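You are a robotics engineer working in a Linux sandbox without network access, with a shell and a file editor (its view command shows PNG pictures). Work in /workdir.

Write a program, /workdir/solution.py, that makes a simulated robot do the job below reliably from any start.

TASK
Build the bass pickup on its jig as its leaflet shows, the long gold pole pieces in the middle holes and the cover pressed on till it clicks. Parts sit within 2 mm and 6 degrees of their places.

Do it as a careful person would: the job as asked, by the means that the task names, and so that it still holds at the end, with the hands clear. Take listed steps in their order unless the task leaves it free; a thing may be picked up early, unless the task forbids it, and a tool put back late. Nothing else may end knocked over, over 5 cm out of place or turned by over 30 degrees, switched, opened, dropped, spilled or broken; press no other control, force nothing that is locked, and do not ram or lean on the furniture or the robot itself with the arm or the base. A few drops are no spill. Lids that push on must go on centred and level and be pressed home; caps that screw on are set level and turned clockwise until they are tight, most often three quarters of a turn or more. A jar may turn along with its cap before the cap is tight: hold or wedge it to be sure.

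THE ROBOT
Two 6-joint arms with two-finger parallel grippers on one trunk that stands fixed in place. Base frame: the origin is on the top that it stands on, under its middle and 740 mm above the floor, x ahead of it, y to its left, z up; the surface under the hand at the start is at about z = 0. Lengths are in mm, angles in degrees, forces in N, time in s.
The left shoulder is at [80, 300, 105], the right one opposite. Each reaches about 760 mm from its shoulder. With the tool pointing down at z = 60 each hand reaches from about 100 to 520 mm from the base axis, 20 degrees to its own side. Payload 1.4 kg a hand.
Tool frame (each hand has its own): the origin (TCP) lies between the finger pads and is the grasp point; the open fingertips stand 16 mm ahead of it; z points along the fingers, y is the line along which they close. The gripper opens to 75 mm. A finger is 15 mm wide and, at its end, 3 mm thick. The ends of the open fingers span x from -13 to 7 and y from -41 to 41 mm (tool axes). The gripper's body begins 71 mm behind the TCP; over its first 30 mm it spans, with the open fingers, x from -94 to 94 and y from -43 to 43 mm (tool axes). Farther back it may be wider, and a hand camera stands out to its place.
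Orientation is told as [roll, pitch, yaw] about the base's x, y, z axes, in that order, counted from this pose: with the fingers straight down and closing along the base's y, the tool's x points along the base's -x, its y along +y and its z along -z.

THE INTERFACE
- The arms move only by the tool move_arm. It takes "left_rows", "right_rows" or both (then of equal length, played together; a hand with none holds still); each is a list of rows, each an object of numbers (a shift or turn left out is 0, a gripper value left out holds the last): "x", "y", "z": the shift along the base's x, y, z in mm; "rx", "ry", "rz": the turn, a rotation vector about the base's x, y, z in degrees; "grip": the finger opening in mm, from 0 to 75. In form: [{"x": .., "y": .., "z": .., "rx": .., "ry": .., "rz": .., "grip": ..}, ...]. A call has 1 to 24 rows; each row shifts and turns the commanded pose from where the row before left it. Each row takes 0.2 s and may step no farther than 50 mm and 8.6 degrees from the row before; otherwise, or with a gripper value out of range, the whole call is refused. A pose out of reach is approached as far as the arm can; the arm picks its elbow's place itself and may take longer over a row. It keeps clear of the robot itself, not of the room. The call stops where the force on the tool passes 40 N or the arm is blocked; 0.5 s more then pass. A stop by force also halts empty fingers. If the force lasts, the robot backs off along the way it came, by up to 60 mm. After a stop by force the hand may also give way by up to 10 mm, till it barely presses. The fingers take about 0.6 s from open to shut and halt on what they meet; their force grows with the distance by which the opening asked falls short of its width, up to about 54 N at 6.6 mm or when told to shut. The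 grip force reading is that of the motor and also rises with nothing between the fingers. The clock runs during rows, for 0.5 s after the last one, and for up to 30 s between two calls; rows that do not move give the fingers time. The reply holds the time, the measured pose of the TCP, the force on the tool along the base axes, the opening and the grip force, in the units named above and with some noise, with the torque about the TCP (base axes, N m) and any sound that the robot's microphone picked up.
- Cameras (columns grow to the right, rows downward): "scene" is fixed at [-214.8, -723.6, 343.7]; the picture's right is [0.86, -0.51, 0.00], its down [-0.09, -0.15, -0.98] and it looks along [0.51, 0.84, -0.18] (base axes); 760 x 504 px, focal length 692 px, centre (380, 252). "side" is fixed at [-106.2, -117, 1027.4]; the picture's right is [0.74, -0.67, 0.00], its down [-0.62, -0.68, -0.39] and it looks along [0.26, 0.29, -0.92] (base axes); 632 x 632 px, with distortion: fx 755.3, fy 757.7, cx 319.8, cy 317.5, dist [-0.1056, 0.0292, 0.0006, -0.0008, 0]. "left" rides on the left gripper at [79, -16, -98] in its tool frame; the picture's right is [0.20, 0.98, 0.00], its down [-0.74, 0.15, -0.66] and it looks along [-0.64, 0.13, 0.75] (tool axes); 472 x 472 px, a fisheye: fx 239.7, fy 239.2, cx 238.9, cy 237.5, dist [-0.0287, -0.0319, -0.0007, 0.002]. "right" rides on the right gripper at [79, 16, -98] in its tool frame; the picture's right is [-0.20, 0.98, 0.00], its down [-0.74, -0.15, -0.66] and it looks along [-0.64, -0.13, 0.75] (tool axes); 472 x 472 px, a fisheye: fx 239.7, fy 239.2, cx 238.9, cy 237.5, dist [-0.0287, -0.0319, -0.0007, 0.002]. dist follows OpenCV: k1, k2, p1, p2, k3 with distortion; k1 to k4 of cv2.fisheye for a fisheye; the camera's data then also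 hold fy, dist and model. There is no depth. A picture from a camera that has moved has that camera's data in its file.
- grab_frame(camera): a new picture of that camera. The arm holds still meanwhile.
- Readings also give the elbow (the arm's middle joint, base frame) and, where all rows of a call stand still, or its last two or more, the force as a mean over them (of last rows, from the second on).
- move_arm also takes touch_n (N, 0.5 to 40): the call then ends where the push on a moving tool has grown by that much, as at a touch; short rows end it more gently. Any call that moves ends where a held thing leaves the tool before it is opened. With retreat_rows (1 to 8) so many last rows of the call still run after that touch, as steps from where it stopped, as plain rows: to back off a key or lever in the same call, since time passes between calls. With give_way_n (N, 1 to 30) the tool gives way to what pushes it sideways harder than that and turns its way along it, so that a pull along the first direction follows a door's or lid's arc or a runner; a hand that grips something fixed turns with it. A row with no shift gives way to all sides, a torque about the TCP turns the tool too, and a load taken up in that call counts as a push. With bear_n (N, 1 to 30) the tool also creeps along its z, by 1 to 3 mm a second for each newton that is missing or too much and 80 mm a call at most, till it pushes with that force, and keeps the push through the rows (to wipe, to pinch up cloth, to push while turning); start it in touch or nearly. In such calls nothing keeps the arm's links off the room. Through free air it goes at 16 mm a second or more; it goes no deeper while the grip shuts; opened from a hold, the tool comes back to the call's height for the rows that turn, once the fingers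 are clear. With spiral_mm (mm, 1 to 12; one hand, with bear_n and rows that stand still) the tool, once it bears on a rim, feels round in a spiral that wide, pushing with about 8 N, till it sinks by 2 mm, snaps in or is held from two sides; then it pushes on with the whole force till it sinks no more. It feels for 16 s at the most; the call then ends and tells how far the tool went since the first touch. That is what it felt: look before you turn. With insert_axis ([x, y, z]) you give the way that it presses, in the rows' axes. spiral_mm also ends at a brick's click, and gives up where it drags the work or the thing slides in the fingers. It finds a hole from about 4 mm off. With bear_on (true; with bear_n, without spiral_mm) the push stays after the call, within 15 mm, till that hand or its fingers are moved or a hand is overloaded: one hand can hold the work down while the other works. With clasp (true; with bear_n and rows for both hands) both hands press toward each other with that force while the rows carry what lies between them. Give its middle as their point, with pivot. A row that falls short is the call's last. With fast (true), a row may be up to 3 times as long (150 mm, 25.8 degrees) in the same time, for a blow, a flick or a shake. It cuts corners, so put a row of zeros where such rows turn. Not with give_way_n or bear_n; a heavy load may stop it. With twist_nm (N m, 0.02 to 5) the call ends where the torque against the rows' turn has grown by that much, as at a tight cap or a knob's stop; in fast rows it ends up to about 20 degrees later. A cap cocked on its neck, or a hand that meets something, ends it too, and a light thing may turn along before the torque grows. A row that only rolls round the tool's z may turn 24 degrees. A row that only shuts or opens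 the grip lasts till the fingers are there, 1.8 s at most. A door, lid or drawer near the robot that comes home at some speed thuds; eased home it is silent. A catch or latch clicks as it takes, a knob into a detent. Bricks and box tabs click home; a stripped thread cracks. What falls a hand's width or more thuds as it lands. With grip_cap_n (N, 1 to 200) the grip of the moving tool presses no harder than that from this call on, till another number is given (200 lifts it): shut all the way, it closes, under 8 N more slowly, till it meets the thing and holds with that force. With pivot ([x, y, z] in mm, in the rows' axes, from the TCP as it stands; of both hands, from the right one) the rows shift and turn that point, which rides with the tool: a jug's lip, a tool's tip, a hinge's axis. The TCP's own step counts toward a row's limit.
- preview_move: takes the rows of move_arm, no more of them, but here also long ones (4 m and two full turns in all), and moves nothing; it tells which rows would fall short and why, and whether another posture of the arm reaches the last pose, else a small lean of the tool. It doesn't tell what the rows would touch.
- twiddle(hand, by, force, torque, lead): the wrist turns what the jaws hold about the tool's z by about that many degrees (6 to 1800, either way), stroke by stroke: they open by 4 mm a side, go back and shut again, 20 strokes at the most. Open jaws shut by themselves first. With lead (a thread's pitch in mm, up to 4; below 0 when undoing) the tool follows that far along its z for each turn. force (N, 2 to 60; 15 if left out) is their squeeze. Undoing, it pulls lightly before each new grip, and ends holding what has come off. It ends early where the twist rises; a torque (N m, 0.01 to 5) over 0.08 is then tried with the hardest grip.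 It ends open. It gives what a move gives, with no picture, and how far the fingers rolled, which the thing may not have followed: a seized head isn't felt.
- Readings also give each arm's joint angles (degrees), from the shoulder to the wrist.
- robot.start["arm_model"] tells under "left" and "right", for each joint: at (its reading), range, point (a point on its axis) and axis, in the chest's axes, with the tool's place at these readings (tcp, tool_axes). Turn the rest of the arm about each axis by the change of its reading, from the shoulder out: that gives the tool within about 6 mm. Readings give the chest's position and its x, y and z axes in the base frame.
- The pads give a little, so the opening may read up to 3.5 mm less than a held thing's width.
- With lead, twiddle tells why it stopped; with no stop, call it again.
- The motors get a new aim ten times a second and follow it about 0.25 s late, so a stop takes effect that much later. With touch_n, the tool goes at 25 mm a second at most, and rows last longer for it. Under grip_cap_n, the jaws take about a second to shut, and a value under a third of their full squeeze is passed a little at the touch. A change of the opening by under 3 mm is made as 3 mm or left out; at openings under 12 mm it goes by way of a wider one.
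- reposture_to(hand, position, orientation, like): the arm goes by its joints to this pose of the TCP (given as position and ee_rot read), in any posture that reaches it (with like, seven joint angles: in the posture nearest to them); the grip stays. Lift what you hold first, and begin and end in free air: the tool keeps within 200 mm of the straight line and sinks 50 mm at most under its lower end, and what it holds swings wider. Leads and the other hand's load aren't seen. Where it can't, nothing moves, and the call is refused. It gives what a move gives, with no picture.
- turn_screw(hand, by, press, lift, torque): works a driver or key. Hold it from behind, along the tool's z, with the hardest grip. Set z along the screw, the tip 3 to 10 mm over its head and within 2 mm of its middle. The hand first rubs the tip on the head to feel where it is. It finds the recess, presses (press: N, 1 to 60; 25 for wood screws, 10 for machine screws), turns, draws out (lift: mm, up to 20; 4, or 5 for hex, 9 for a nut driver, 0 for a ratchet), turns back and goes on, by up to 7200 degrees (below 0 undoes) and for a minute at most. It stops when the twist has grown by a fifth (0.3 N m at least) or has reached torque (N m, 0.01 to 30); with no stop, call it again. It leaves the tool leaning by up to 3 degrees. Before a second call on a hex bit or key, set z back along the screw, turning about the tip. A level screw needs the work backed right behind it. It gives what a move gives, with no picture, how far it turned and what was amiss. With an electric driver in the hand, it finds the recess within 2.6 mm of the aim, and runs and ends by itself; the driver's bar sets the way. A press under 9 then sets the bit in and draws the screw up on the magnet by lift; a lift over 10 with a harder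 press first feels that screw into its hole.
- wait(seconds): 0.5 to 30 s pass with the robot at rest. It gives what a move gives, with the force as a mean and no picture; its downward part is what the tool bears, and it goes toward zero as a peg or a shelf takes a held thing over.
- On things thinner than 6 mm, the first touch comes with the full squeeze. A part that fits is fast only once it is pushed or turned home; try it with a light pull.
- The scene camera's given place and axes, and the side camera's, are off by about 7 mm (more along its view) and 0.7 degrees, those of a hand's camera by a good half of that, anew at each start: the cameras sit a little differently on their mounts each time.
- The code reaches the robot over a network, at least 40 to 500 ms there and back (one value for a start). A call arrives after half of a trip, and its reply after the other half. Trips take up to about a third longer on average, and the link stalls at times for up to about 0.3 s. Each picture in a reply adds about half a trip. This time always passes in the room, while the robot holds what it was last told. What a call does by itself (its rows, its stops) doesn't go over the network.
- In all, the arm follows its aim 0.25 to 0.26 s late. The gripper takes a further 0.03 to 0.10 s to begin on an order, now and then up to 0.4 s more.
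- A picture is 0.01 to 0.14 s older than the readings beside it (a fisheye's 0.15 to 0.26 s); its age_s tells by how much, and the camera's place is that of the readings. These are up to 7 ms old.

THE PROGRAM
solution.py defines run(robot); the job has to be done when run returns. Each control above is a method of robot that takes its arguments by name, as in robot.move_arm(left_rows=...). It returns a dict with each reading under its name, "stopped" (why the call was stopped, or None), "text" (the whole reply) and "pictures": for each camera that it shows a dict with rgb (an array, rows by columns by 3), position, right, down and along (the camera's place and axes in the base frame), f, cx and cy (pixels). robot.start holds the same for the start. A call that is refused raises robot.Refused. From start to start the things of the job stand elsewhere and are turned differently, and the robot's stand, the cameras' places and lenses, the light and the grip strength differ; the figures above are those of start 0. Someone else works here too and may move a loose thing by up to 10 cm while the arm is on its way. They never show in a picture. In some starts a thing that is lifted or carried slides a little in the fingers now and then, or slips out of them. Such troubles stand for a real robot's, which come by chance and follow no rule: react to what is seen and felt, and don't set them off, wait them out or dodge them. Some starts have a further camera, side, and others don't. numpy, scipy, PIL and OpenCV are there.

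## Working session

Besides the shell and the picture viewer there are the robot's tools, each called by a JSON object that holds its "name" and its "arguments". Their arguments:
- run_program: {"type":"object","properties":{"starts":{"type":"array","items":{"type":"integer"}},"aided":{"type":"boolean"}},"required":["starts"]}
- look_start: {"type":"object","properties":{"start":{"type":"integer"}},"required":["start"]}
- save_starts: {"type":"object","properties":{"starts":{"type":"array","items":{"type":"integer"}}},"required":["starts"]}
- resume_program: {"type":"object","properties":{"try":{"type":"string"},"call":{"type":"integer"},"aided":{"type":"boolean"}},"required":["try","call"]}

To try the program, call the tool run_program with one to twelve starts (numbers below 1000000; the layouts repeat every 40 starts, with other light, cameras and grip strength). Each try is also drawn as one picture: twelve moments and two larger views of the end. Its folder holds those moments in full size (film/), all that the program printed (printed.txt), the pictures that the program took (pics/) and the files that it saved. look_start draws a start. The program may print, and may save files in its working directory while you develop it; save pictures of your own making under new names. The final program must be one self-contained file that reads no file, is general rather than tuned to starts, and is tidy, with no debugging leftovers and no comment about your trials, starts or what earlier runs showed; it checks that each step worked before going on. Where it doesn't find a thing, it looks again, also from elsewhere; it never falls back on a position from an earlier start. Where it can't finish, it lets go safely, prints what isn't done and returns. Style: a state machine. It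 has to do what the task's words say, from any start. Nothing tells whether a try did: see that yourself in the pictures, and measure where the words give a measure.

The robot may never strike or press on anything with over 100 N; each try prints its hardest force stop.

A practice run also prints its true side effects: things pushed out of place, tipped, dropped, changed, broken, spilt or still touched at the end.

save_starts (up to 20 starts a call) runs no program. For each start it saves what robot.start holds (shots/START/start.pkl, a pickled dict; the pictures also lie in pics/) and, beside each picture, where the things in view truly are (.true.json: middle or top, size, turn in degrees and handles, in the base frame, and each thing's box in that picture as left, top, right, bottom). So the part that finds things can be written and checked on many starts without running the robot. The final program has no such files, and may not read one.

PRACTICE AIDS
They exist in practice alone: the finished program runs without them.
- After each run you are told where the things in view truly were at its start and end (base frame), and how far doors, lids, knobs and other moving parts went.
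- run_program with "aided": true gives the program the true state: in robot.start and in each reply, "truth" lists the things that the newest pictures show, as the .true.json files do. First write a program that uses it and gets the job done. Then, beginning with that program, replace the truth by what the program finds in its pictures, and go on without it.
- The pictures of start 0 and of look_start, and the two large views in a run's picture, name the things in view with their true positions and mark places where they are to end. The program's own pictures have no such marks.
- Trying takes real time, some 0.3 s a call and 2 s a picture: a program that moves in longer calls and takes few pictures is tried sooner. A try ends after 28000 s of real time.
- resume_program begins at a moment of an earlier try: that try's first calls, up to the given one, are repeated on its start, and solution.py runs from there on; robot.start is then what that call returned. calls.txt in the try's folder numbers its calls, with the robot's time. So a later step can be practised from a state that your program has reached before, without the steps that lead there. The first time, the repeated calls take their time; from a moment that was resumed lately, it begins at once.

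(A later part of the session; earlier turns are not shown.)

```bash
cd /workdir && cat src/a_geometry.py src/b_shapes.py
```

```text
"""Builds the bass pickup on its jig with the left arm and its hand camera.

Order of the leaflet: baseplate, cream coil (far side), black coil (near side), four short
silver poles (outer holes), four long gold poles (middle holes), cover pressed till it clicks.

The arm's readings are too coarse for these fits, so every fine move is steered by a picture
that shows both the part and its goal. Lengths are in mm, angles in degrees, poses are 4 x 4.
"""
import itertools
import re
from collections import namedtuple
from functools import cached_property, lru_cache

import cv2
import numpy as np
from numpy.linalg import inv, norm
from scipy.spatial import ConvexHull
from scipy.spatial.transform import Rotation

# ------------------------------------------------------------------------------- geometry


def frame(position=(0, 0, 0), rotation=np.eye(3)):
    pose = np.eye(4)
    pose[:3, :3], pose[:3, 3] = rotation, position
    return pose


def shift(x=0, y=0, z=0):
    return frame((x, y, z))


def turn(axis, degrees):
    i, j = {'x': (1, 2), 'y': (2, 0), 'z': (0, 1)}[axis]
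    c, s = np.cos(np.radians(degrees)), np.sin(np.radians(degrees))
    pose = np.eye(4)
    pose[i, i], pose[i, j], pose[j, i], pose[j, j] = c, -s, s, c
    return pose


def twist(v):
    """The pose for a shift v[:3] and a rotation vector v[3:]."""
    return frame(v[:3], cv2.Rodrigues(np.radians(np.array(v[3:], float)))[0])


def untwist(pose):
    return np.r_[pose[:3, 3], Rotation.from_matrix(pose[:3, :3]).as_rotvec(degrees=True)]


def apply(pose, points):
    return np.asarray(points, float) @ pose[:3, :3].T + pose[:3, 3]


def unit(v):
    return v / (norm(v, axis=-1, keepdims=True) + 1e-12)


def tilt_of(pose):
    return np.degrees(np.arccos(np.clip(pose[2, 2], -1, 1)))


def yaw_of(pose):
    return np.degrees(np.arctan2(pose[1, 0], pose[0, 0]))


def levelled(pose):
    return shift(*pose[:3, 3]) @ turn('z', yaw_of(pose))


def nearest_half_turn(pose, like):
    """Of the two equal poses of a symmetric thing, the one that is turned as `like` is."""
    return pose if pose[:3, 0] @ like[:3, 0] >= 0 else pose @ turn('z', 180)


# --------------------------------------------------------------------------------- shapes


class Shape:
    """What a rigid thing shows to a camera, and the room it takes.

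    edges: points with their tangents; solids: convex bodies as planes; posts: round bodies
    (foot, top, radius), whose outline depends on the eye; spots: (colour, points on a face).
    """

    def __init__(self, edges=np.zeros((0, 6)), solids=(), posts=(), spots=()):
        self.edges, self.solids = edges, list(solids)
        self.posts, self.spots = list(posts), list(spots)

    def __add__(self, other):
        return Shape(np.vstack([self.edges, other.edges]), self.solids + other.solids,
                     self.posts + other.posts, self.spots + other.spots)

    def at(self, pose):
        return Shape(np.c_[apply(pose, self.edges[:, :3]), self.edges[:, 3:] @ pose[:3, :3].T],
                     [planes @ inv(pose) for planes in self.solids],
                     [(apply(pose, a), apply(pose, b), r) for a, b, r in self.posts],
                     [(colour, apply(pose, points)) for colour, points in self.spots])

    def outline(self, eye):
        found = [self.edges]
        for foot, top, radius in self.posts:
            if norm(eye - foot) < norm(eye - top):
                foot, top = top, foot
            side = unit(np.cross(top - foot, eye - top))
            near = unit(np.cross(side, top - foot))
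            found += [line(foot + s * radius * side, top + s * radius * side, 2, 0.5) for s in (-1, 1)]
            a = np.radians(np.linspace(-70, 70, 3 + int(1.5 * radius)))[:, None]
            spoke, tangent = np.cos(a) * near + np.sin(a) * side, np.cos(a) * side - np.sin(a) * near
            found += [np.c_[foot + radius * spoke, tangent], np.c_[top - radius * spoke, tangent]]
        return np.vstack(found)


def total(shapes):
    return sum(shapes, Shape())


def line(a, b, step=3.5, margin=1.5):
    a, b = np.array(a, float), np.array(b, float)
    length, tangent = norm(b - a), unit(b - a)
    along = np.linspace(margin, length - margin, max(2, round((length - 2 * margin) / step) + 1))
    return np.c_[a + along[:, None] * tangent, np.tile(tangent, (len(along), 1))]


def arc(x, y, z, radius, start=0, sweep=360):
    count = max(1, round(sweep / 360 * (6 + 1.7 * radius)))
    a = np.radians(start + sweep * (np.arange(count) + 0.5) / count)
    c, s = np.cos(a), np.sin(a)
    return np.c_[x + radius * c, y + radius * s, z + 0 * a, -s, c, 0 * a]


def hull(points):
    return np.unique(ConvexHull(points).equations.round(4), axis=0)


def rounded(length, width, corner):
    """The corners of a polygon that follows a rectangle with round corners."""
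    a = np.radians([q * 90 + k for q in range(4) for k in (0, 30, 60, 90)])
    centres = np.repeat([(1, 1), (-1, 1), (-1, -1), (1, -1)], 4, 0) * [length / 2 - corner, width / 2 - corner]
    return centres + corner * np.c_[np.cos(a), np.sin(a)]


def prism(polygon, bottom, top):
    return hull([(x, y, z) for x, y in polygon for z in (bottom, top)])


def slab(length, width, bottom, top, corner=0.0, shows_foot=True):
    x, y, edges = length / 2 - corner, width / 2 - corner, []
    for z in (bottom, top) if shows_foot else (top,):
        for s in (-1, 1):
            edges.append(line((-x, s * width / 2, z), (x, s * width / 2, z)))
            if y > 2:
                edges.append(line((s * length / 2, -y, z), (s * length / 2, y, z)))
        if corner > 0:
            edges += [arc(sx * x, sy * y, z, corner, 90 * q, 90)
                      for q, (sx, sy) in enumerate([(1, 1), (-1, 1), (-1, -1), (1, -1)])]
    return Shape(np.vstack(edges), [prism(rounded(length, width, corner), bottom, top)])


def rings(centres, z, radius):
    return Shape(np.vstack([arc(x, y, z, radius) for x, y in centres]))


def post(x, y, bottom, top, radius):
    return Shape(solids=[prism(rounded(2 * radius, 2 * radius, radius) + (x, y), bottom, top)],
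                 posts=[(np.array([x, y, bottom], float), np.array([x, y, top], float), radius)])


def paint(colour, xs, ys, z):
    return Shape(spots=[(colour, np.array([(x, y, z) for x in xs for y in ys], float))])


def grid(xs, ys):
    return list(itertools.product(xs, ys))


HOLES = (-28.5, -9.5, 9.5, 28.5)
ROW, PIN = 12.0, 39.5
PLATE_THICKNESS, COIL_HEIGHT, COVER_HEIGHT, JIG_HEIGHT = 2.7, 16.0, 19.0, 28.1
POLE_RADIUS, POLE_CHAMFER, POLE_LENGTH = 4.75, 0.9, {'silver': 20.0, 'gold': 22.0}
RACK_SLOTS, RACK_FLOOR = grid((-60, -20, 20, 60), (-21, 21)), 6.0


def plate_shape():
    body = slab(100, 54.2, 0, PLATE_THICKNESS, 4.3, shows_foot=False)
    ears = slab(124, 15.9, 0, PLATE_THICKNESS, 6.2, shows_foot=False)
    body.edges = body.edges[np.abs(body.edges[:, 1]) > 10]
    ears.edges = ears.edges[np.abs(ears.edges[:, 0]) > 52]
    return (body + ears + rings(grid((-56, 56), [0]), PLATE_THICKNESS, 2.4)
            + total(post(x, y, PLATE_THICKNESS, 11.9, 1.8) for x, y in grid((-PIN, PIN), (-ROW, ROW)))
            + paint('brass', range(-45, 46, 15), (-22, 0, 22), PLATE_THICKNESS))


def coil_shape(colour):
    return (slab(92, 23, 0, COIL_HEIGHT, 11.5, shows_foot=colour == 'black') + rings(grid(HOLES, [0]), COIL_HEIGHT, 4.9)
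            + rings(grid((-PIN, PIN), [0]), COIL_HEIGHT, 2.1)
            + paint(colour, (-36, -19, 0, 19, 36), (-6, 6), COIL_HEIGHT))


def pole_shape(metal):
    top = POLE_LENGTH[metal]
    return post(0, 0, POLE_CHAMFER, top - POLE_CHAMFER, POLE_RADIUS) + rings([(0, 0)], top - 0.3, 4.3)


def rack_shape(metals):
    """The rack with the poles that `metals` names for its slots."""
    return (slab(155, 75, 0, 12) + paint('wood', range(-70, 71, 20), (-32, 0, 32), 12)
            + total(pole_shape(metal).at(shift(x, y, RACK_FLOOR)) if metal else rings([(x, y)], 12, 5.2)
                    for (x, y), metal in zip(RACK_SLOTS, metals)))


JIG = (slab(159.2, 89, 0.2, 13.3) + slab(127.5, 37.5, 13.3, JIG_HEIGHT) + rings(grid((-70, 70), (-35, 35)), 15.8, 2.75)
       + paint('brown', range(-48, 49, 16), (-12, 12), JIG_HEIGHT) + paint('wood', range(-60, 61, 20), (-39, 39), 13.3))
COVER = (slab(98, 52.3, 0, COVER_HEIGHT, 3.2) + rings(grid(HOLES, (-ROW, ROW)), COVER_HEIGHT, 5.5)
         + paint('blue', (-42, -19, 0, 19, 42), (-21, 0, 21), COVER_HEIGHT))

Kind = namedtuple('Kind', 'shape colour size corner face')
KINDS = {
    'jig': Kind(JIG, 'brown', (128, 38), 0, JIG_HEIGHT),
    'baseplate': Kind(plate_shape(), 'brass', (106, 54), 10, 14),
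    'cream coil': Kind(coil_shape('cream'), 'cream', (92, 23), 11.5, COIL_HEIGHT),
    'black coil': Kind(coil_shape('black'), 'black', (92, 23), 11.5, COIL_HEIGHT),
    'rack': Kind(rack_shape(()), 'wood', (155, 75), 0, 12),
    'cover': Kind(COVER, 'blue', (98, 52), 3.5, COVER_HEIGHT),
}

FINGER_TIP = 16.0
FINGER_CORNERS = np.array([(7.5, 0, 16), (7.5, 3, 16), (-4, 0, 16), (-4, 3, 16), (6, 26, -49), (9, 4, -62),
                           (6, 26, -71), (-92, 4, -71), (-92, 8, -71)], float)
FINGER_OUTLINE = np.array([[(7.5, 1, 16), (7.5, 2, 16)], [(7.8, 3.25, 13), (7.5, 7.1, -8)],
                           [(7.3, 9.8, -16), (6.3, 22.4, -44)], [(5.3, 0.05, 16), (-1.7, 0.05, 16)],
                           [(-8.7, -0.15, 11), (-43.7, 2.35, -24)]])
PALM = hull(list(itertools.product((-94, 16), (-66, 66), (-64, -130))))


def both_fingers(points, opening):
    return [(points + (0, opening / 2, 0)) * (1, side, 1) for side in (-1, 1)]


@lru_cache(64)
def hand_solids(opening):
    return Shape(solids=[hull(corners) for corners in both_fingers(FINGER_CORNERS, opening)] + [PALM])


OPEN_FINGERS = Shape(np.vstack([line(a, b, min(3, norm(b - a) / 3), 0)
                                for finger in both_fingers(FINGER_OUTLINE, 75) for a, b in finger]))


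def hidden(points, eye, solids, margin=0.0):
    """Which points have a solid, grown by `margin`, between them and the eye."""
    result = np.zeros(len(points), bool)
    rays = points - eye
    last = 1 - 0.5 / norm(rays, axis=1)
    for planes in solids:
        rate = rays @ planes[:, :3].T + 1e-9
        cross = -(planes[:, :3] @ eye + planes[:, 3] - margin) / rate
        enter = np.where(rate < 0, cross, 0).max(1)
        result |= enter < np.minimum(np.where(rate > 0, cross, 1).min(1), last)
    return result


def depth_in(points, solids):
    """How deep each point lies in the nearest solid; negative outside."""
    return np.max([-(points @ p[:, :3].T + p[:, 3]).max(1) for p in solids], axis=0)
```

```bash
cd /workdir && cat src/c_vision.py; cat dev/debug.py; cat lg.sh; cat dev/h_nograsp.py
```

```text
# --------------------------------------------------------------------------------- vision

# Ranges of (log green/red, log green/blue, log green), each counted from the green table top.
COLOURS = {
    'cream': [((-0.37, -0.04), (-0.32, 0.20), (0.05, 9)), ((-0.37, -0.04), (-0.04, 0.20), (-0.6, 9))],
    'black': [((-0.42, -0.09), (-0.36, 0.02), (-9, 0.08))],
    'blue': [((-0.18, 9), (-9, -0.36), (-9, 9))],
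    'wood': [((-0.60, -0.30), (0.08, 0.46), (-1.1, 9))],
    'brown': [((-0.95, -0.48), (-0.10, 0.32), (-1.4, 0.3))],
    'brass': [((-0.70, -0.08), (0.42, 9), (-1.2, 9))],
    'table': [((-0.09, 0.09), (-0.11, 0.11), (-9, 9))],
}
DIRECTIONS = 8


class Sighting(namedtuple('Sighting', 'pose support colour seen doubt')):
    """A fitted pose; the shares of its edges found, of its colour matched and of it in view; its covariance."""

    @property
    def quality(self):
        return self.support * min(1, self.colour + 0.3) * min(1, self.seen + 0.5)


class View:
    """One fisheye picture, with the pose of the hand and of the camera in the room."""

    def __init__(self, picture, joints, hand, mount, opening, table_tone):
        self.image = picture['rgb'].astype(np.float32)
        self.focal = np.array([picture['f'], picture['fy']])
        self.centre = np.array([picture['cx'], picture['cy']])
        self.lens = picture['dist']
        self.joints, self.hand, self.mount = joints, hand, mount
        self.fingers = hand_solids(round(opening, 1))
        logs = np.log(cv2.GaussianBlur(self.image, (0, 0), 0.8) + 6)
        tone = np.dstack([logs[..., 1] - logs[..., 0], logs[..., 1] - logs[..., 2], logs[..., 1]])
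        green = tone[:300][(tone[:300] > (0.04, 0.05, np.log(45))).all(2)]
        enough = table_tone is None or len(green) > 8000
        self.table_tone = np.median(green, axis=0) if enough else table_tone
        self.tone = tone - self.table_tone
        self.cache = {}

    @property
    def camera(self):
        return self.hand @ self.mount

    @property
    def eye(self):
        return self.camera[:3, 3]

    def project(self, points):
        p = apply(inv(self.camera), points)
        radius = np.hypot(p[..., 0], p[..., 1]) + 1e-9
        angle = np.minimum(np.arctan2(radius, p[..., 2]), 1.4)
        bent = angle * np.polyval([*self.lens[::-1], 1], angle ** 2)
        return p[..., :2] * (bent / radius)[..., None] * self.focal + self.centre

    def shows(self, points, blockers=(), margin=1.5):
        """Which points lie in the picture, clear of the fingers and of the blocking solids."""
        pixels = self.project(points)
        inside = ((norm(pixels - self.centre, axis=1) < 240) & (pixels.min(1) > 3)
                  & (pixels.max(1) < len(self.image) - 4))
        solids = self.fingers.at(self.hand).solids + list(blockers)
        return inside & ~hidden(points, self.eye, solids, margin)

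    def likeness(self, colour):
        """How well each pixel fits a colour, from 0 to 1."""
        if colour not in self.cache:
            inside = [(np.minimum(self.tone - low, high - self.tone) / (0.08, 0.1, 0.25)).min(2)
                      for low, high in np.transpose(COLOURS[colour], (0, 2, 1))]
            self.cache[colour] = np.clip(np.max(inside, axis=0) + 0.5, 0, 1).astype(np.float32)
        return self.cache[colour]

    def matches(self, colour, points):
        return sample(self.likeness(colour), self.project(points)[None])[0]

    def edge_maps(self, blur):
        """How much of an edge lies at each pixel, for each direction of its normal."""
        if blur not in self.cache:
            if blur == 0:
                soft = np.sqrt(cv2.GaussianBlur(self.image, (0, 0), 1) + 10)
                gx, gy = (cv2.Sobel(soft, -1, *order, scale=1 / 8) for order in ((1, 0), (0, 1)))
                xx, xy, yy = (gx * gx).sum(2), (gx * gy).sum(2), (gy * gy).sum(2)
                scale = 1 / (xx + yy + 0.04)
                doubled = np.arange(DIRECTIONS) * 2 * np.pi / DIRECTIONS
                maps = [np.maximum(float(np.cos(a)) * (xx - yy) + float(np.sin(a)) * 2 * xy, 0) * scale
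                        for a in doubled]
            else:
                maps = [cv2.GaussianBlur(m, (0, 0), blur) for m in self.edge_maps(0)]
            self.cache[blur] = np.array(maps)
        return self.cache[blur]

    @cached_property
    def light(self):
        """The picture in linear light, where blur doesn't shift an edge."""
        return cv2.GaussianBlur(self.image ** 2, (0, 0), 0.6)

    def nearest_edges(self, pixels, normals, reach):
        """How far along its normal each pixel has a clear edge, and whether it has one."""
        steps = np.arange(-reach - 1, reach + 1.01, 0.5)
        across = normals[:, ::-1] * (-1, 1)
        profile = sum(sample(self.light, (pixels + side * across)[:, None] + steps[:, None] * normals[:, None],
                             cv2.INTER_CUBIC) for side in (-0.8, 0, 0.8)) / 3
        level = np.sqrt(np.abs(profile.mean(1, keepdims=True)) + 100)
        slope = norm((profile[:, 2:] - profile[:, :-2]) / (2 * level), axis=2)
        peak = (slope[:, 1:-1] >= slope[:, 2:]) & (slope[:, 1:-1] >= slope[:, :-2])
        merit = peak * np.sqrt(slope[:, 1:-1]) * np.exp(-0.7 * (steps[2:-2] / reach) ** 2)
        best, rows = merit.argmax(1) + 1, np.arange(len(pixels))
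        before, top, after = (slope[rows, best + k] for k in (-1, 0, 1))
        offset = steps[best + 1] + 0.25 * (before - after) / np.minimum(before - 2 * top + after, -1e-6)
        clear = (merit.max(1) > 0) & (top > 1.5 + 0.026 * level.mean((1, 2)))
        return np.where(clear, offset, 0), clear


def sample(image, pixels, how=cv2.INTER_LINEAR):
    pixels = np.asarray(pixels, np.float32)
    return cv2.remap(image, pixels[..., 0], pixels[..., 1], how)


def visible_parts(view, shape, pose, blockers):
    """The edges and spots of a shape that the camera sees, and their share of what faces it."""
    eye = apply(inv(pose), view.eye)
    edges = shape.outline(eye)
    edges = edges[~hidden(edges[:, :3], eye, shape.solids, -0.15)]
    shown = view.shows(apply(pose, edges[:, :3]), blockers)
    spots = [(colour, points[view.shows(apply(pose, points), blockers) & ~hidden(points, eye, shape.solids, -0.15)])
             for colour, points in shape.spots]
    return edges[shown], [s for s in spots if len(s[1])], shown.mean()


def image_edges(view, pose, edges):
    pixels = view.project(apply(pose, edges[:, :3]))
    tangents = unit(view.project(apply(pose, edges[:, :3] + 0.2 * edges[:, 3:])) - pixels)
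    return pixels, tangents[:, ::-1] * (-1, 1)


def image_motion(view, pose, points):
    """The points' pixels, and how they move with each of the pose's six freedoms."""
    pixels = view.project(apply(pose, points))
    moved = [view.project(apply(pose @ twist(step), points)) for step in 0.01 * np.eye(6)]
    return pixels, (np.stack(moved, axis=-1) - pixels[..., None]) / 0.01


def lock_on(view, shape, guess, scatter, blockers):
    """A coarse search around a guess: tries many poses and narrows in on the best."""
    chance, pose, prior, last = np.random.default_rng(0), guess, inv(scatter), len(view.image) - 1
    for _ in range(9):
        edges, spots, _ = visible_parts(view, shape, pose, blockers)
        if len(edges) < 12:
            break
        edges = edges[::1 + len(edges) // 150]
        normals = image_edges(view, pose, edges)[1]
        bins = np.rint(np.arctan2(normals[:, 1], normals[:, 0]) / np.pi * DIRECTIONS).astype(int) % DIRECTIONS
        pixels, motion = image_motion(view, pose, np.vstack([edges[:, :3]] + [s[1] for s in spots]))
        tries = chance.multivariate_normal(np.zeros(6), scatter, 900, method='cholesky')
        moves = (tries @ motion.reshape(-1, 6).T).reshape(len(tries), -1, 2)
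        wander = moves.std(0).mean()
        if wander < 0.8:
            break
        u, v = np.clip(np.rint(pixels + moves), 0, last).astype(int).transpose(2, 0, 1)
        maps = view.edge_maps(3 if wander > 6 else 1.5 if wander > 2.5 else 0)
        merit = maps[bins, v[:, :len(edges)], u[:, :len(edges)]].mean(1)
        first = len(edges)
        for colour, points in spots:
            own = slice(first, first + len(points))
            merit += 0.25 * view.likeness(colour)[v[:, own], u[:, own]].sum(1) / (u.shape[1] - len(edges))
            first += len(points)
        strayed = untwist(inv(guess) @ pose) + tries
        merit -= 0.003 * (strayed @ prior * strayed).sum(1)
        best = tries[np.argsort(-merit)[:25]]
        pose, scatter = pose @ twist(best.mean(0)), 0.9 * np.cov(best.T) + 0.1 * scatter
    return pose


def fit(view, shape, guess, spread, blockers=(), depth=0.0):
    """Fits a shape's edges to the picture.

    `spread` tells how unsure the guess is in its six freedoms, `depth` how much more along the sight line.
    """
    along = np.r_[depth * unit(apply(inv(guess), view.eye)), 0, 0, 0]
    scatter = np.diag(np.square(spread)) + np.outer(along, along)
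    pose, prior = lock_on(view, shape, guess, scatter, blockers), inv(scatter)
    for reach in (3, 2.5, 2, 1.5):
        edges, spots, seen = visible_parts(view, shape, pose, blockers)
        if len(edges) < 12:
            return Sighting(guess, 0, 0, 0, scatter)
        pixels, normals = image_edges(view, pose, edges)
        offsets, clear = view.nearest_edges(pixels, normals, reach)
        gaps = pixels[None] - pixels[:, None]
        beside = np.abs((gaps * normals[:, None]).sum(2))
        crowded = ((beside > 0.8) & (beside < 3) & (norm(gaps, axis=2) < 4.5)
                   & (np.abs(normals @ normals.T) > 0.96)).any(1)
        trust = np.where(crowded, 0.2, 1.0)
        rates = (image_motion(view, pose, edges[:, :3])[1] * normals[..., None]).sum(1)
        strayed, step = untwist(inv(guess) @ pose), np.zeros(6)
        for _ in range(5):
            weights = trust * clear / (1 + ((offsets - rates @ step) / (reach / 4)) ** 2)
            doubt = inv(rates.T @ (rates * weights[:, None]) + prior)
            step = doubt @ (rates.T @ (weights * offsets) - prior @ strayed)
        pose = pose @ twist(step)
    support = np.average(clear & (np.abs(offsets - rates @ step) < 0.7), weights=trust)
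    matches = [view.matches(colour, apply(pose, points)) for colour, points in spots]
    return Sighting(pose, support, np.concatenate(matches).mean() if matches else 1.0, seen, doubt)


MAP_STEP, MAP_TURNS = 2.5, range(0, 180, 9)


@lru_cache(None)
def templates(name):
    """A thing's top face from above at each turn: plus inside, minus in a band around it."""
    kind, result = KINDS[name], []
    half = int((np.hypot(*kind.size) / 2 + 9) / MAP_STEP)
    for yaw in MAP_TURNS:
        masks = []
        for grow in (-2, 4, 16):
            polygon = rounded(kind.size[0] + grow, kind.size[1] + grow, max(0, kind.corner + grow / 2))
            polygon = polygon @ turn('z', yaw)[:2, :2].T / MAP_STEP + half - 0.5 / 16
            mask = np.zeros((2 * half + 1, 2 * half + 1), np.float32)
            masks.append(cv2.fillConvexPoly(mask, np.rint(polygon * 16).astype(np.int32), 1, shift=4))
        band = masks[2] - masks[1]
        result.append(masks[0] / masks[0].sum() - band / band.sum())
    return result


def candidates(view, name, count=3):
    """Level poses at which the colour of a thing forms its outline on the table."""
    kind, axis = KINDS[name], np.arange(-380, 380, MAP_STEP)
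    middle = view.eye[:2] + 120 * view.camera[:2, 2]
    x, y = np.meshgrid(axis + middle[0], axis + middle[1])
    points = np.dstack([x, y, np.full_like(x, kind.face)])
    coarse = points[::2, ::2]
    shown = view.shows(coarse.reshape(-1, 3)).reshape(coarse.shape[:2]).repeat(2, 0).repeat(2, 1)
    shown &= norm(points[..., :2] - view.eye[:2], axis=2) < 2.4 * view.eye[2]
    contrast = view.likeness(kind.colour) - 0.5 * view.likeness('table')
    evidence = np.where(shown, sample(contrast, view.project(points)), 0.2)
    scores = np.array([cv2.filter2D(evidence.astype(np.float32), -1, t) for t in templates(name)])
    best, found = scores.max(0), []
    while len(found) < count and best.max() > 0.45:
        at = np.unravel_index(best.argmax(), best.shape)
        found.append(shift(x[at], y[at]) @ turn('z', MAP_TURNS[scores[:, at[0], at[1]].argmax()]))
        best[np.hypot(x - x[at], y - y[at]) < 35] = 0
    return found




# ---- development hooks
import pickle, sys, time, traceback
np.set_printoptions(precision=2, suppress=True, linewidth=200, floatmode='fixed', sign=' ')
LOG, CALLS, OUT = [], [0], open('log.txt', 'w')
def dbg(*a): print(*a, file=OUT); OUT.flush()
def _show(T): return np.r_[T[:3, 3], Rotation.from_matrix(T[:3, :3]).as_euler('xyz', degrees=True)]
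class Spy:
    def __init__(s, r): s.r = r; s.start = r.start; s.Refused = r.Refused; s.t = 0
    def __getattr__(s, n):
        def call(**k):
            o = getattr(s.r, n)(**k); CALLS[0] += 1; s.t = o.get('time_s', s.t)
            if n not in ('grab_frame', 'preview_move'):
                extra = [l for l in o['text'].split('\n') if not l.startswith(('left_', 'right_', 'chest', 'time_s', 'left joints', 'right joints', 'left_joint', 'right_joint'))]
                dbg('   #%d t%.0f %s n%d %s' % (CALLS[0], s.t, n[:4], len(k.get('left_rows', ())), {a: b for a, b in k.items() if 'rows' not in a or a == 'retreat_rows'} or ''), o['left_position'], 'F', o['left_force'], 'g', o['left_grip_width'], o['left_gripper_force'], o['stopped'] or '', ' | '.join(extra)[:300])
                if 'truth' in o: LOG.append(('truth', CALLS[0], o['truth']))
            elif n == 'preview_move': pass
            elif 'truth' in o: LOG.append(('truth', CALLS[0], o['truth']))
            return o
        return call
_look = Sight.look
def look(self):
    v = _look(self); v.number = CALLS[0]
    LOG.append(('view', v.number, v.joints, v.hand, v.mount, self.arm.opening, v.table_tone)); return v
Sight.look = look
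_fit, DEPTH = fit, [0]
def fit(view, shape, guess, spread, blockers=(), depth=0.0):
    r = _fit(view, shape, guess, spread, blockers, depth); who = sys._getframe(1).f_code.co_name
    if who != 'detect':
        LOG.append(('fit', view.number, who, view.hand, view.mount, shape.__dict__, guess, spread, list(blockers), depth, tuple(r)))
        dbg('     fit@%d %s d' % (view.number, who), untwist(inv(guess) @ r.pose), 'sup %.2f col %.2f seen %.2f' % tuple(r[1:4]))
    return r
_detect = Sight.detect
def detect(self, view, name, *a, **k):
    r = _detect(self, view, name, *a, **k)
    if r: dbg('     detect@%d %s' % (view.number, name), _show(r.pose), 'sup %.2f col %.2f seen %.2f d%d' % (*r[1:4], norm(r.pose[:3, 3] - view.eye)))
    return r
Sight.detect = detect
_arrive = Arm.arrive
def arrive(self, joints, *a, **k):
    try: _arrive(self, joints, *a, **k)
    finally: dbg('     arrive q', joints.round(), 'miss', self.joints - joints)
Arm.arrive = arrive
_choose = Job.choose_plan
def choose_plan(self, source):
    n = CALLS[0]; r = _choose(self, source); dbg('    >plan after', CALLS[0] - n, r and ('cost %.1f' % self.plan.cost, self.plan.awkward, apply(self.plan.grasp, TIP_MIDDLE).round(), _show(self.plan.grasp @ TOOL_DOWN)[3:].round())); return r
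Job.choose_plan = choose_plan
def _tracer(frame_, event, arg):
    if frame_.f_code.co_filename != run.__code__.co_filename or not frame_.f_code.co_qualname.startswith('Job.') or '<' in frame_.f_code.co_qualname: return None
    last = {}
    def local(f, ev, a):
        for k in ('error', 'best', 'level', 'verdict'):
            v = f.f_locals.get(k)
            if v is not None and last.get(k) is not v and (k != 'best' or ev == 'return'):
                last[k] = v; dbg('    >%s %s' % (f.f_code.co_name.replace('is_engaged','insert'), k), np.ravel(v) if k != 'best' else (round(float(v[0]), 1), _show(v[1])))
        return local
    return local
def _state(name):
    f = getattr(Job, name)
    def g(self):
        dbg('STATE', name, len(self.built), 'off', self.sight.state[:6]); return f(self)
    g.__name__ = name; setattr(Job, name, g)
import inspect as _inspect
_src = _inspect.getsource(Job) if False else None
_retry = Job.retry
def retry(self, state, trouble):
    dbg('RETRY', len(self.built), trouble); RET.append('%d:%s' % (len(self.built), trouble[-22:])); return _retry(self, state, trouble)
Job.retry = retry; RET = []
for _n in STATE_NAMES: _state(_n)
def run(robot):
    spy = Spy(robot); job = Job(spy); t0 = time.time()
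    if 'hook' in globals(): hook(job, spy)
    sys.settrace(_tracer)
    try: job.run()
    except Exception: dbg(traceback.format_exc()); print(traceback.format_exc()[-400:])
    finally:
        sys.settrace(None); pickle.dump(LOG, open('log.pkl', 'wb')); print('built', len(job.built), 'calls', CALLS[0], 'sim %.0f real %.0f' % (spy.t, time.time() - t0), 'click', job.arm.clicks, RET[:8])
#!/bin/bash
# lg.sh run from to [pattern] : compact log between call numbers
awk -v a=$2 -v b=$3 '/^   #/{n=substr($1,2)+0} /@[0-9]+/{match($0,/@[0-9]+/); n=substr($0,RSTART+1,RLENGTH-1)+0} n>=a&&n<=b' runs/*$1/log.txt | sed -E 's/ off \[.*//; s/ +/ /g; s/\[ /[/g; s/ lag \[.*//; s/\.00//g' | grep -E "${4:-.}" | cut -c1-170
def hook(job, spy):
    _r = Job.retry
    def retry(self, state, trouble):
        r = _r(self, state, trouble)
        return None if 'no grasp' in trouble else r
    Job.retry = retry
```

```bash
cd /workdir && grep -n "RETRY" runs/027_start119/log.txt runs/027_start98/log.txt runs/027_start80/log.txt; grep -n "STATE" runs/027_start119/log.txt | cut -c1-40 | awk '{printf "%s %s %s; ", $1,$2,$3}'
```

```text
runs/027_start119/log.txt:155:RETRY 1 the fingers did not get over the cream coil
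runs/027_start119/log.txt:193:RETRY 1 the fingers did not get over the cream coil
runs/027_start119/log.txt:217:RETRY 1 the arm was stopped (stopped in row 6 (left hand): the held thing left the tool; the commanded pose is now the measured one)
runs/027_start119/log.txt:257:RETRY 1 the fingers did not get over the cream coil
runs/027_start119/log.txt:284:RETRY 1 the arm was stopped (stopped in row 6 (left hand): the held thing left the tool; the commanded pose is now the measured one)
runs/027_start119/log.txt:337:RETRY 1 the cream coil did not go in
runs/027_start98/log.txt:230:RETRY 2 the black coil did not go in
runs/027_start98/log.txt:278:RETRY 2 the black coil did not go in
runs/027_start98/log.txt:312:RETRY 2 the black coil did not go in
runs/027_start80/log.txt:54:RETRY 0 the arm was stopped (stopped in row 1 (left hand): the force on the tool passed its limit at 40 N (the readings are from after the stop); the commanded pose is now the measured one)
runs/027_start80/log.txt:217:RETRY 2 the fingers did not get over the black coil
1:STATE make_room 0; 3:STATE calibrate 0; 6:STATE study_jig 0; 34:STATE search 0; 35:STATE inspect 0; 39:STATE approach 0; 51:STATE take 0; 56:STATE align 0; 104:STATE insert 0; 110:STATE release 0; 112:STATE check 0; 119:STATE search 1; 120:STATE inspect 1; 125:STATE approach 1; 156:STATE inspect 1; 163:STATE approach 1; 194:STATE inspect 1; 201:STATE approach 1; 212:STATE take 1; 218:STATE recover 1; 221:STATE search 1; 222:STATE inspect 1; 227:STATE approach 1; 258:STATE inspect 1; 265:STATE approach 1; 277:STATE take 1; 282:STATE align 1; 285:STATE recover 1; 287:STATE search 1; 288:STATE inspect 1; 294:STATE approach 1; 306:STATE take 1; 311:STATE align 1; 330:STATE insert 1; 338:STATE recover 1; 340:STATE set_down 1; 349:STATE inspect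 1; 356:STATE approach 1; 368:STATE take 1; 373:STATE align 1; 399:STATE insert 1; 406:STATE release 1; 408:STATE check 1; 416:STATE search 2; 439:STATE inspect 2; 445:STATE approach 2; 456:STATE take 2; 461:STATE relocate 2; 463:STATE set_down 2; 470:STATE inspect 2; 475:STATE approach 2; 486:STATE take 2; 491:STATE align 2; 517:STATE insert 2; 524:STATE release 2; 526:STATE check 2; 
```

```bash
cd /workdir && sed -n 119,222p runs/027_start119/log.txt | sed -E 's/ off \[.*//; s/ +/ /g; s/\[ /[/g; s/\.00//g' | cut -c1-175
```

```text
STATE search 1
STATE inspect 1
 #50 t109 move n14 [26.0, 135.9, 112.0] F [2.2, -0.7, 3.8] g 74.9 0.0 
 arrive q [105 -20 124 69 92 -4] miss [0.33 -0.01 -0.63 1.16 0.37 0.17]
 detect@51 cream coil [18.58 148.54 1.30 0.23 0.17 123.03] sup 0.99 col 1 seen 1 d208
 detect@51 rack [174.91 14.27 3.22 -0.27 -0.02 27.18] sup 0.95 col 0.93 seen 0.64 d322
STATE approach 1
 #52 t111 move n2 [26.5, 136.7, 110.8] F [2.2, -1.6, 4.2] g 35.6 0.1 
 >plan after 1 ('cost 7.7', False, array([10, 0, 10]), array([0, 15, 0]))
 #54 t119 move n24 [-2.7, 150.9, 71.5] F [-5.6, 1.0, 3.7] g 35.6 0.0 
 #55 t121 move n7 [-1.7, 149.3, 59.2] F [0.5, -3.2, 4.5] g 35.6 0.0 
 arrive q [146 -36 149 64 107 -94] miss [-0.82 -0.01 -0.36 -1.09 -0.62 -0.54]
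 fit@56 sight_source d [-1.41 -0.12 0.90 0.24 0.67 -0.10] sup 1 col 1 seen 0.94
 >approach error [-1.96 -5.88 11.03 0.81 1.16 0.63]
 #57 t124 move n8 [-2.6, 149.1, 49.1] F [-0.5, -3.1, 5.7] g 35.6 0.1 
 arrive q [147 -35 152 61 108 -94] miss [0.47 0.38 -0.37 -1.14 0.07 0.42]
 fit@58 sight_source d [0.34 -0.70 0.21 0.19 0.18 0.08] sup 1 col 1 seen 0.93
 >approach error [0.05 -7.02 0.84 1.05 0.11 0.14]
 #59 t125 move n8 [-1.5, 149.3, 49.7] F [-5.9, -0.8, 0.4] g 35.6 0.0 left hand out of reach, approached as far as the arm can: row 1 (row 1: the arm would meet the robot's bod
 arrive q [147 -36 152 61 108 -94] miss [-0.19 0.10 -0.40 -1.14 -0.12 -0.06]
 fit@60 sight_source d [-0.19 -0.85 0.28 0.19 -0.23 0.29] sup 1 col 1 seen 0.93
 >approach error [0.01 -6.98 0.97 1.24 -0.11 0.18]
 #61 t126 move n8 [-1.4, 148.5, 51.4] F [-3.8, -1.2, -2.4] g 35.6 0.1 left hand out of reach, approached as far as the arm can: row 1 (row 1: the arm would meet the robot's bo
 arrive q [147 -36 152 61 108 -94] miss [-0.06 -0.22 -0.46 -1.32 0.08 0.03]
 fit@62 sight_source d [-0.02 0.02 0.13 0.02 -0.11 -0.01] sup 1 col 1 seen 0.92
 >approach error [-0.81 -7.57 2.02 1.88 -0.19 0.63]
 #63 t128 move n8 [-1.5, 148.5, 51.4] F [-4.8, -0.5, -2.0] g 35.6 0.0 left hand out of reach, approached as far as the arm can: row 1 (row 1: the arm would meet the robot's bo
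 arrive q [146 -36 152 61 108 -94] miss [0.16 -0.11 -0.43 -1.37 0.19 0.28]
 fit@64 sight_source d [0.03 0.09 0.03 0.04 0.04 -0.03] sup 1 col 1 seen 0.92
 >approach error [-0.82 -7.59 2 1.84 -0.16 0.65]
 #65 t129 move n8 [-1.4, 148.5, 51.4] F [-3.0, -1.5, -2.1] g 35.6 0.1 left hand out of reach, approached as far as the arm can: row 1 (row 1: the arm would meet the robot's bo
 arrive q [146 -36 152 61 108 -94] miss [0.05 -0.10 -0.44 -1.35 0.15 0.19]
 fit@66 sight_source d [-0.05 -0.07 -0.03 0.01 0.01 -0.01] sup 1 col 1 seen 0.92
 >approach error [-0.83 -7.59 2.03 1.83 -0.14 0.65]
 #67 t130 move n8 [-1.4, 148.5, 51.4] F [-3.9, -1.9, -2.1] g 35.6 0.1 left hand out of reach, approached as far as the arm can: row 1 (row 1: the arm would meet the robot's bo
 arrive q [146 -36 152 61 108 -94] miss [0.06 -0.07 -0.46 -1.35 0.14 0.21]
RETRY 1 the fingers did not get over the cream coil
STATE inspect 1
 #68 t132 move n6 [7.6, 153.3, 110.4] F [-2.1, 2.3, -3.6] g 35.6 0.1 
 #69 t138 move n24 [36.8, 141.9, 121.1] F [-1.2, 1.5, -2.7] g 74.9 0.1 
 #70 t139 move n6 [33.5, 138.7, 114.8] F [1.9, -0.3, 3.9] g 74.9 0.1 
 arrive q [104 -20 123 69 92 -4] miss [-3.09 -3.49 1.19 0.72 -2.62 -5.03]
 detect@71 cream coil [18.02 152.52 -0.71 0.29 -0.43 122.92] sup 1 col 1 seen 1 d210
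 detect@71 rack [173.92 17.49 0.27 0.36 0.03 27.20] sup 0.95 col 0.94 seen 0.67 d319
STATE approach 1
 #72 t142 move n2 [33.1, 138.9, 114.6] F [2.8, -0.8, 2.9] g 35.6 0.1 
 >plan after 1 ('cost 8.5', False, array([0, 0, 10]), array([0, 20, 0]))
 #74 t150 move n24 [-2.0, 144.9, 105.6] F [-2.8, -3.5, 2.9] g 35.6 0.1 
 #75 t152 move n9 [1.3, 143.7, 62.1] F [0.5, -2.7, 3.4] g 35.6 0.0 
 arrive q [149 -35 150 62 112 -91] miss [-0.87 -0.08 -0.72 -0.64 -0.81 -0.62]
 fit@76 sight_source d [-2.07 -0.96 0.54 0.05 0.36 0.11] sup 1 col 1 seen 0.92
 >approach error [-2.20 -6.41 13.70 0.65 0.92 0.43]
 #77 t155 move n7 [0.7, 141.1, 51.2] F [-1.7, -2.6, 5.6] g 35.6 0.0 
 arrive q [148 -35 153 59 112 -92] miss [0.33 -0.05 -0.49 -1.36 0.19 0.25]
 fit@78 sight_source d [0.38 -0.83 0.06 0.04 0.23 0.09] sup 1 col 1 seen 0.90
 >approach error [-0.91 -8.89 1.99 1.90 0.09 0.51]
 #79 t156 move n7 [1.3, 141.4, 51.8] F [-1.8, -2.2, -0.9] g 35.3 0.0 left hand out of reach, approached as far as the arm can: row 1 (row 1: the arm would meet the robot's bod
 arrive q [149 -35 153 59 113 -92] miss [-0.27 -0.52 -0.52 -1.37 -0.04 -0.50]
 fit@80 sight_source d [-0.07 -0.49 0.57 0.06 0.09 -0.01] sup 1 col 1 seen 0.90
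 >approach error [-0.95 -8.83 1.91 2.10 0.19 0.58]
 #81 t158 move n7 [1.6, 141.3, 51.8] F [-2.0, -1.4, -1.6] g 35.3 0.1 left hand out of reach, approached as far as the arm can: row 1 (row 1: the arm would meet the robot's bod
 arrive q [149 -35 153 59 113 -91] miss [-0.61 -0.23 -0.58 -1.56 -0.25 -0.80]
 fit@82 sight_source d [-0.16 -0.28 0.05 0.03 0.01 0.03] sup 1 col 1 seen 0.90
 >approach error [-0.97 -8.93 1.87 1.99 0.30 0.55]
 #83 t159 move n7 [1.6, 141.3, 51.8] F [-1.7, -0.9, -0.4] g 35.3 0.0 left hand out of reach, approached as far as the arm can: row 1 (row 1: the arm would meet the robot's bod
 arrive q [149 -35 153 59 113 -92] miss [-0.55 -0.11 -0.62 -1.60 -0.26 -0.77]
 fit@84 sight_source d [-0.02 -0.02 0 0.09 -0.04 0.01] sup 1 col 1 seen 0.90
 >approach error [-0.92 -9.01 1.88 1.91 0.26 0.51]
 #85 t160 move n7 [1.5, 141.3, 51.9] F [-2.0, -1.9, -1.8] g 35.6 0.1 left hand out of reach, approached as far as the arm can: row 1 (row 1: the arm would meet the robot's bod
 arrive q [149 -35 153 59 113 -92] miss [-0.45 0.07 -0.69 -1.58 -0.21 -0.67]
 fit@86 sight_source d [0.05 0.07 0.02 0.02 -0.05 -0.02] sup 1 col 1 seen 0.90
 >approach error [-0.92 -9.04 1.96 1.88 0.21 0.52]
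 #87 t161 move n7 [1.5, 141.3, 51.9] F [-2.5, -1.7, -2.0] g 35.6 0.0 left hand out of reach, approached as far as the arm can: row 1 (row 1: the arm would meet the robot's bod
 arrive q [149 -35 153 59 113 -92] miss [-0.40 0.11 -0.68 -1.59 -0.16 -0.59]
RETRY 1 the fingers did not get over the cream coil
STATE inspect 1
 #88 t163 move n6 [7.1, 145.0, 107.7] F [-0.7, -2.3, -4.6] g 35.6 0.1 
 #89 t169 move n24 [38.9, 149.4, 108.9] F [-0.2, 4.4, -3.4] g 74.5 0.0 
 #90 t171 move n9 [32.6, 139.5, 112.2] F [1.1, -0.4, 3.0] g 74.5 0.0 
 arrive q [105 -20 123 69 92 -3] miss [-3.63 -3.41 1.75 0.38 -3.50 -5.31]
 detect@91 cream coil [17.59 153.21 -0.29 0.11 -0.83 122.68] sup 1 col 1 seen 1 d208
 detect@91 rack [173.67 17.06 -0.59 0.26 0.31 26.86] sup 0.97 col 0.91 seen 0.67 d319
STATE approach 1
 #92 t174 move n2 [32.7, 139.6, 111.9] F [2.6, -0.3, 3.8] g 35.6 0.0 
 >plan after 2 ('cost 10.7', True, array([0, 0, 8]), array([-8, 0, 0]))
 #95 t181 move n20 [30.5, 141.2, 53.4] F [1.8, -0.1, 3.4] g 35.6 0.1 
 arrive q [89 -22 138 56 86 28] miss [0.43 -0 -0.21 0.31 0.65 0.17]
 fit@96 sight_source d [0.95 0.47 -0.10 0.03 0.27 0.28] sup 0.99 col 0.91 seen 1
 >approach error [0.77 0.61 12.67 0.87 0.51 -0.57]
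 #97 t184 move n10 [29.1, 141.9, 40.3] F [2.2, 0.0, 5.0] g 35.6 0.1 
 arrive q [89 -21 141 53 85 28] miss [-0.04 -0.18 0.18 0.02 -0.13 -0.04]
 fit@98 sight_source d [0.31 0.03 -0.06 0.17 0.21 -0.02] sup 0.99 col 0.82 seen 1
 >approach error [-0.37 -0.17 -0.10 0.06 -0.28 0.05]
STATE take 1
 #99 t187 move n7 [28.9, 141.3, 25.4] F [1.9, 0.5, 4.1] g 35.6 0.0 
 #100 t188 move n2 [28.7, 141.2, 25.5] F [1.8, 1.1, 6.3] g 22.7 60.1 
 fit@101 sight_source d [0.39 -0.26 0.30 0.04 -0.01 0.06] sup 0.98 col 0.60 seen 0.84
 #102 t191 move n6 [29.3, 140.8, 39.0] F [1.6, 0.1, -1.0] g 0.0 46.6 stopped in row 6 (left hand): the held thing left the tool; the commanded pose is now the measured one sto
RETRY 1 the arm was stopped (stopped in row 6 (left hand): the held thing left the tool; the commanded pose is now the measured one)
STATE recover 1
 #103 t192 move n2 [29.4, 140.7, 38.9] F [0.5, 0.1, 0.6] g 36.0 0.1 
 #104 t195 move n10 [29.8, 143.0, 95.6] F [0.0, 0.3, -4.4] g 36.0 0.1 
STATE search 1
STATE inspect 1
```

```bash
cd /workdir && sed -n 35,100p runs/027_start80/log.txt | sed -E 's/ off \[.*//; s/ +/ /g; s/\[ /[/g; s/\.00//g' | cut -c1-165
```

```text
 arrive q [16 -9 116 65 93 -0] miss [-0.11 0.16 0.25 -0.28 -0.02 -0.10]
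 #15 t42 move n22 [270.9, 251.1, 106.5] F [-0.2, 3.6, 3.1] g 74.9 0.1 
 arrive q [8 -13 119 68 97 62] miss [0.21 -0.04 -0.07 0.10 0.12 0.18]
 detect@16 baseplate [257.50 244.13 8.27 -21.50 -0.96 79.23] sup 0.97 col 1 seen 1 d202
 detect@16 cover [296.25 193.72 -2.18 -0.03 -0.25 80.50] sup 0.86 col 0.90 seen 1 d208
STATE approach 0
 #17 t46 move n2 [270.8, 251.3, 106.0] F [-0.8, 2.5, 2.3] g 67.1 0.0 
 >plan after 1 ('cost 6.1', False, array([24, -3, -5]), array([4, 15, 1]))
 #19 t51 move n20 [265.0, 285.2, 40.1] F [-1.4, 2.9, 3.7] g 67.1 0.1 
 arrive q [-21 -18 144 45 72 57] miss [0.04 -0.19 0.19 -0.11 0.13 -0.15]
 fit@20 sight_source d [-2.05 -0.03 0.89 -0.54 0.16 0.02] sup 0.94 col 0.95 seen 1
 >approach error [-0.62 3.11 10.50 0.52 0.31 -0.10]
 #21 t54 move n10 [264.0, 283.1, 30.4] F [-0.9, 1.6, 4.2] g 67.1 0.0 
 arrive q [-20 -17 146 41 72 57] miss [-0.10 -0.63 0.18 0.23 -0.03 0.24]
 fit@22 sight_source d [-0.04 -0.02 0.38 -0.13 0.10 0.04] sup 0.94 col 0.90 seen 1
 >approach error [-0.52 -0.28 0.82 -0.09 0.22 0.25]
STATE take 0
 #23 t56 move n8 [266.5, 282.9, 22.9] F [-7.9, 6.8, 17.8] g 67.1 0.6 
 #24 t57 move n2 [264.5, 282.5, 21.3] F [0.7, 0.9, 2.0] g 52.6 53.5 stopped in row 1 (left hand): the force on the tool passed its limit at 40 N (the readings are fr
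RETRY 0 the arm was stopped (stopped in row 1 (left hand): the force on the tool passed its limit at 40 N (the readings are from after the stop); the commanded pose 
STATE recover 0
 #25 t58 move n2 [269.1, 282.1, 23.8] F [0.3, 0.2, 1.6] g 66.7 0.1 stops so far: 1, the hardest at 40 N
 #26 t60 move n11 [267.1, 281.6, 87.1] F [0.3, 0.7, -4.1] g 66.7 0.2 stops so far: 1, the hardest at 40 N
STATE search 0
STATE inspect 0
 #27 t66 move n24 [270.0, 247.4, 112.0] F [0.2, 2.4, 2.5] g 74.9 0.0 stops so far: 1, the hardest at 40 N
 #28 t67 move n4 [271.9, 248.7, 104.8] F [0.1, 1.7, 3.4] g 74.9 0.1 stops so far: 1, the hardest at 40 N
 arrive q [16 -9 117 65 93 -0] miss [-0.09 -0.12 0.42 -0.55 0.40 -0.13]
 #30 t73 move n22 [268.8, 249.0, 104.1] F [-0.8, 0.5, 2.3] g 74.9 0.1 stops so far: 1, the hardest at 40 N
 arrive q [9 -12 119 68 98 62] miss [0.22 -0.49 0.65 -0.50 -0.04 -0.17]
 detect@31 baseplate [257.36 242.61 9.11 -21.99 -0.66 80.15] sup 0.95 col 0.99 seen 1 d201
 detect@31 cover [296.75 193.21 -1.49 -0.17 -0.34 80.34] sup 0.86 col 0.86 seen 1 d208
STATE approach 0
 #32 t77 move n2 [268.8, 249.1, 103.3] F [0.7, 0.3, 3.5] g 66.7 0.0 stops so far: 1, the hardest at 40 N
 >plan after 1 ('cost 8.1', False, array([24, -3, -5]), array([5, 15, 1]))
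 #34 t82 move n20 [263.9, 284.2, 40.6] F [-0.2, 3.0, 3.0] g 66.7 0.1 stops so far: 1, the hardest at 40 N
 arrive q [-21 -19 144 44 72 58] miss [0.03 -0.19 0.02 0.22 0.28 0.35]
 fit@35 sight_source d [-1.71 -0.32 0.92 -0.14 0.02 -0.07] sup 0.98 col 0.93 seen 1
 >approach error [-0.85 2.73 10.88 0.32 0.22 0.44]
 #36 t84 move n10 [265.3, 281.5, 30.6] F [-1.9, 2.0, 3.2] g 66.7 0.1 stops so far: 1, the hardest at 40 N
 arrive q [-20 -18 146 41 72 59] miss [0.39 0.06 -0.33 0.13 0.09 -0.04]
 fit@37 sight_source d [-0.13 0.39 0.02 -0.08 -0.14 0.03] sup 0.95 col 0.95 seen 1
 >approach error [-0.42 1.76 0.50 0.12 -0.11 -0.46]
 #38 t88 move n11 [263.3, 282.5, 28.6] F [-1.3, 1.2, 3.3] g 66.7 0.0 stops so far: 1, the hardest at 40 N
 arrive q [-20 -18 147 41 72 59] miss [-0.46 0.25 0.18 -0.18 -0.42 -0.38]
 fit@39 sight_source d [0.05 -0.15 -0.05 0.04 0.24 0.08] sup 0.94 col 0.82 seen 1
 >approach error [0.27 -0.82 -0.39 -0.15 -0.10 0.07]
STATE take 0
 #40 t90 move n7 [264.4, 281.5, 22.7] F [-8.9, 5.5, 17.2] g 66.7 0.5 stops so far: 1, the hardest at 40 N
 #41 t92 move n2 [264.0, 279.9, 20.9] F [-3.4, 3.2, 12.3] g 52.6 53.9 stops so far: 1, the hardest at 40 N
 fit@42 sight_source d [-1.96 -0.31 -0.12 0.43 0.27 0.70] sup 0.96 col 0.77 seen 0.91
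 #43 t94 move n7 [259.8, 280.0, 32.8] F [0.5, 2.4, -5.2] g 52.6 53.5 stops so far: 1, the hardest at 40 N
STATE align 0
 #44 t96 move n6 [258.8, 279.5, 87.4] F [0.2, 2.2, -5.0] g 52.6 53.9 stops so far: 1, the hardest at 40 N
 fit@45 sight_held d [0.03 0.01 0.17 0.48 0.11 0.07] sup 0.94 col 0.72 seen 0.91
 fit@45 sight_held d [0.04 -0.27 0.10 -4 0.10 0.13] sup 0.96 col 0.72 seen 0.91
 #46 t101 move n24 [187.1, 176.9, 75.1] F [-3.1, 6.0, -4.4] g 52.6 53.6 stops so far: 1, the hardest at 40 N
 #47 t106 move n19 [158.5, 166.2, 57.9] F [1.7, 1.0, 2.2] g 52.6 54.2 stops so far: 1, the hardest at 40 N
 arrive q [71 -4 128 66 102 -19] miss [-0.04 0.85 -0.35 -0.67 -0.12 0.25]
 fit@48 sight_held d [0.06 -0.01 -0.28 0.34 -0.03 -0.07] sup 0.92 col 0.87 seen 0.91
 fit@48 sight_held d [0.06 -0.30 -0.35 -3.75 -0.08 0.03] sup 0.92 col 0.87 seen 0.91
 fit@48 sight_jig d [-0.74 0.38 2.61 -0.18 -0.37 -0.13] sup 0.99 col 1 seen 0.46
 >align error [4.71 -0.10 2.92 4.71 0.62 2.68 0.55]
 #49 t108 move n9 [157.5, 171.5, 54.9] F [1.6, 0.8, 1.1] g 52.6 53.7 stops so far: 1, the hardest at 40 N
 arrive q [70 -4 129 65 102 -20] miss [0.14 -0.19 0.20 -0.03 -0.10 0.05]
 fit@50 sight_held d [0 0.03 -0.02 0.24 -0.04 -0] sup 0.93 col 0.87 seen 0.91
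```

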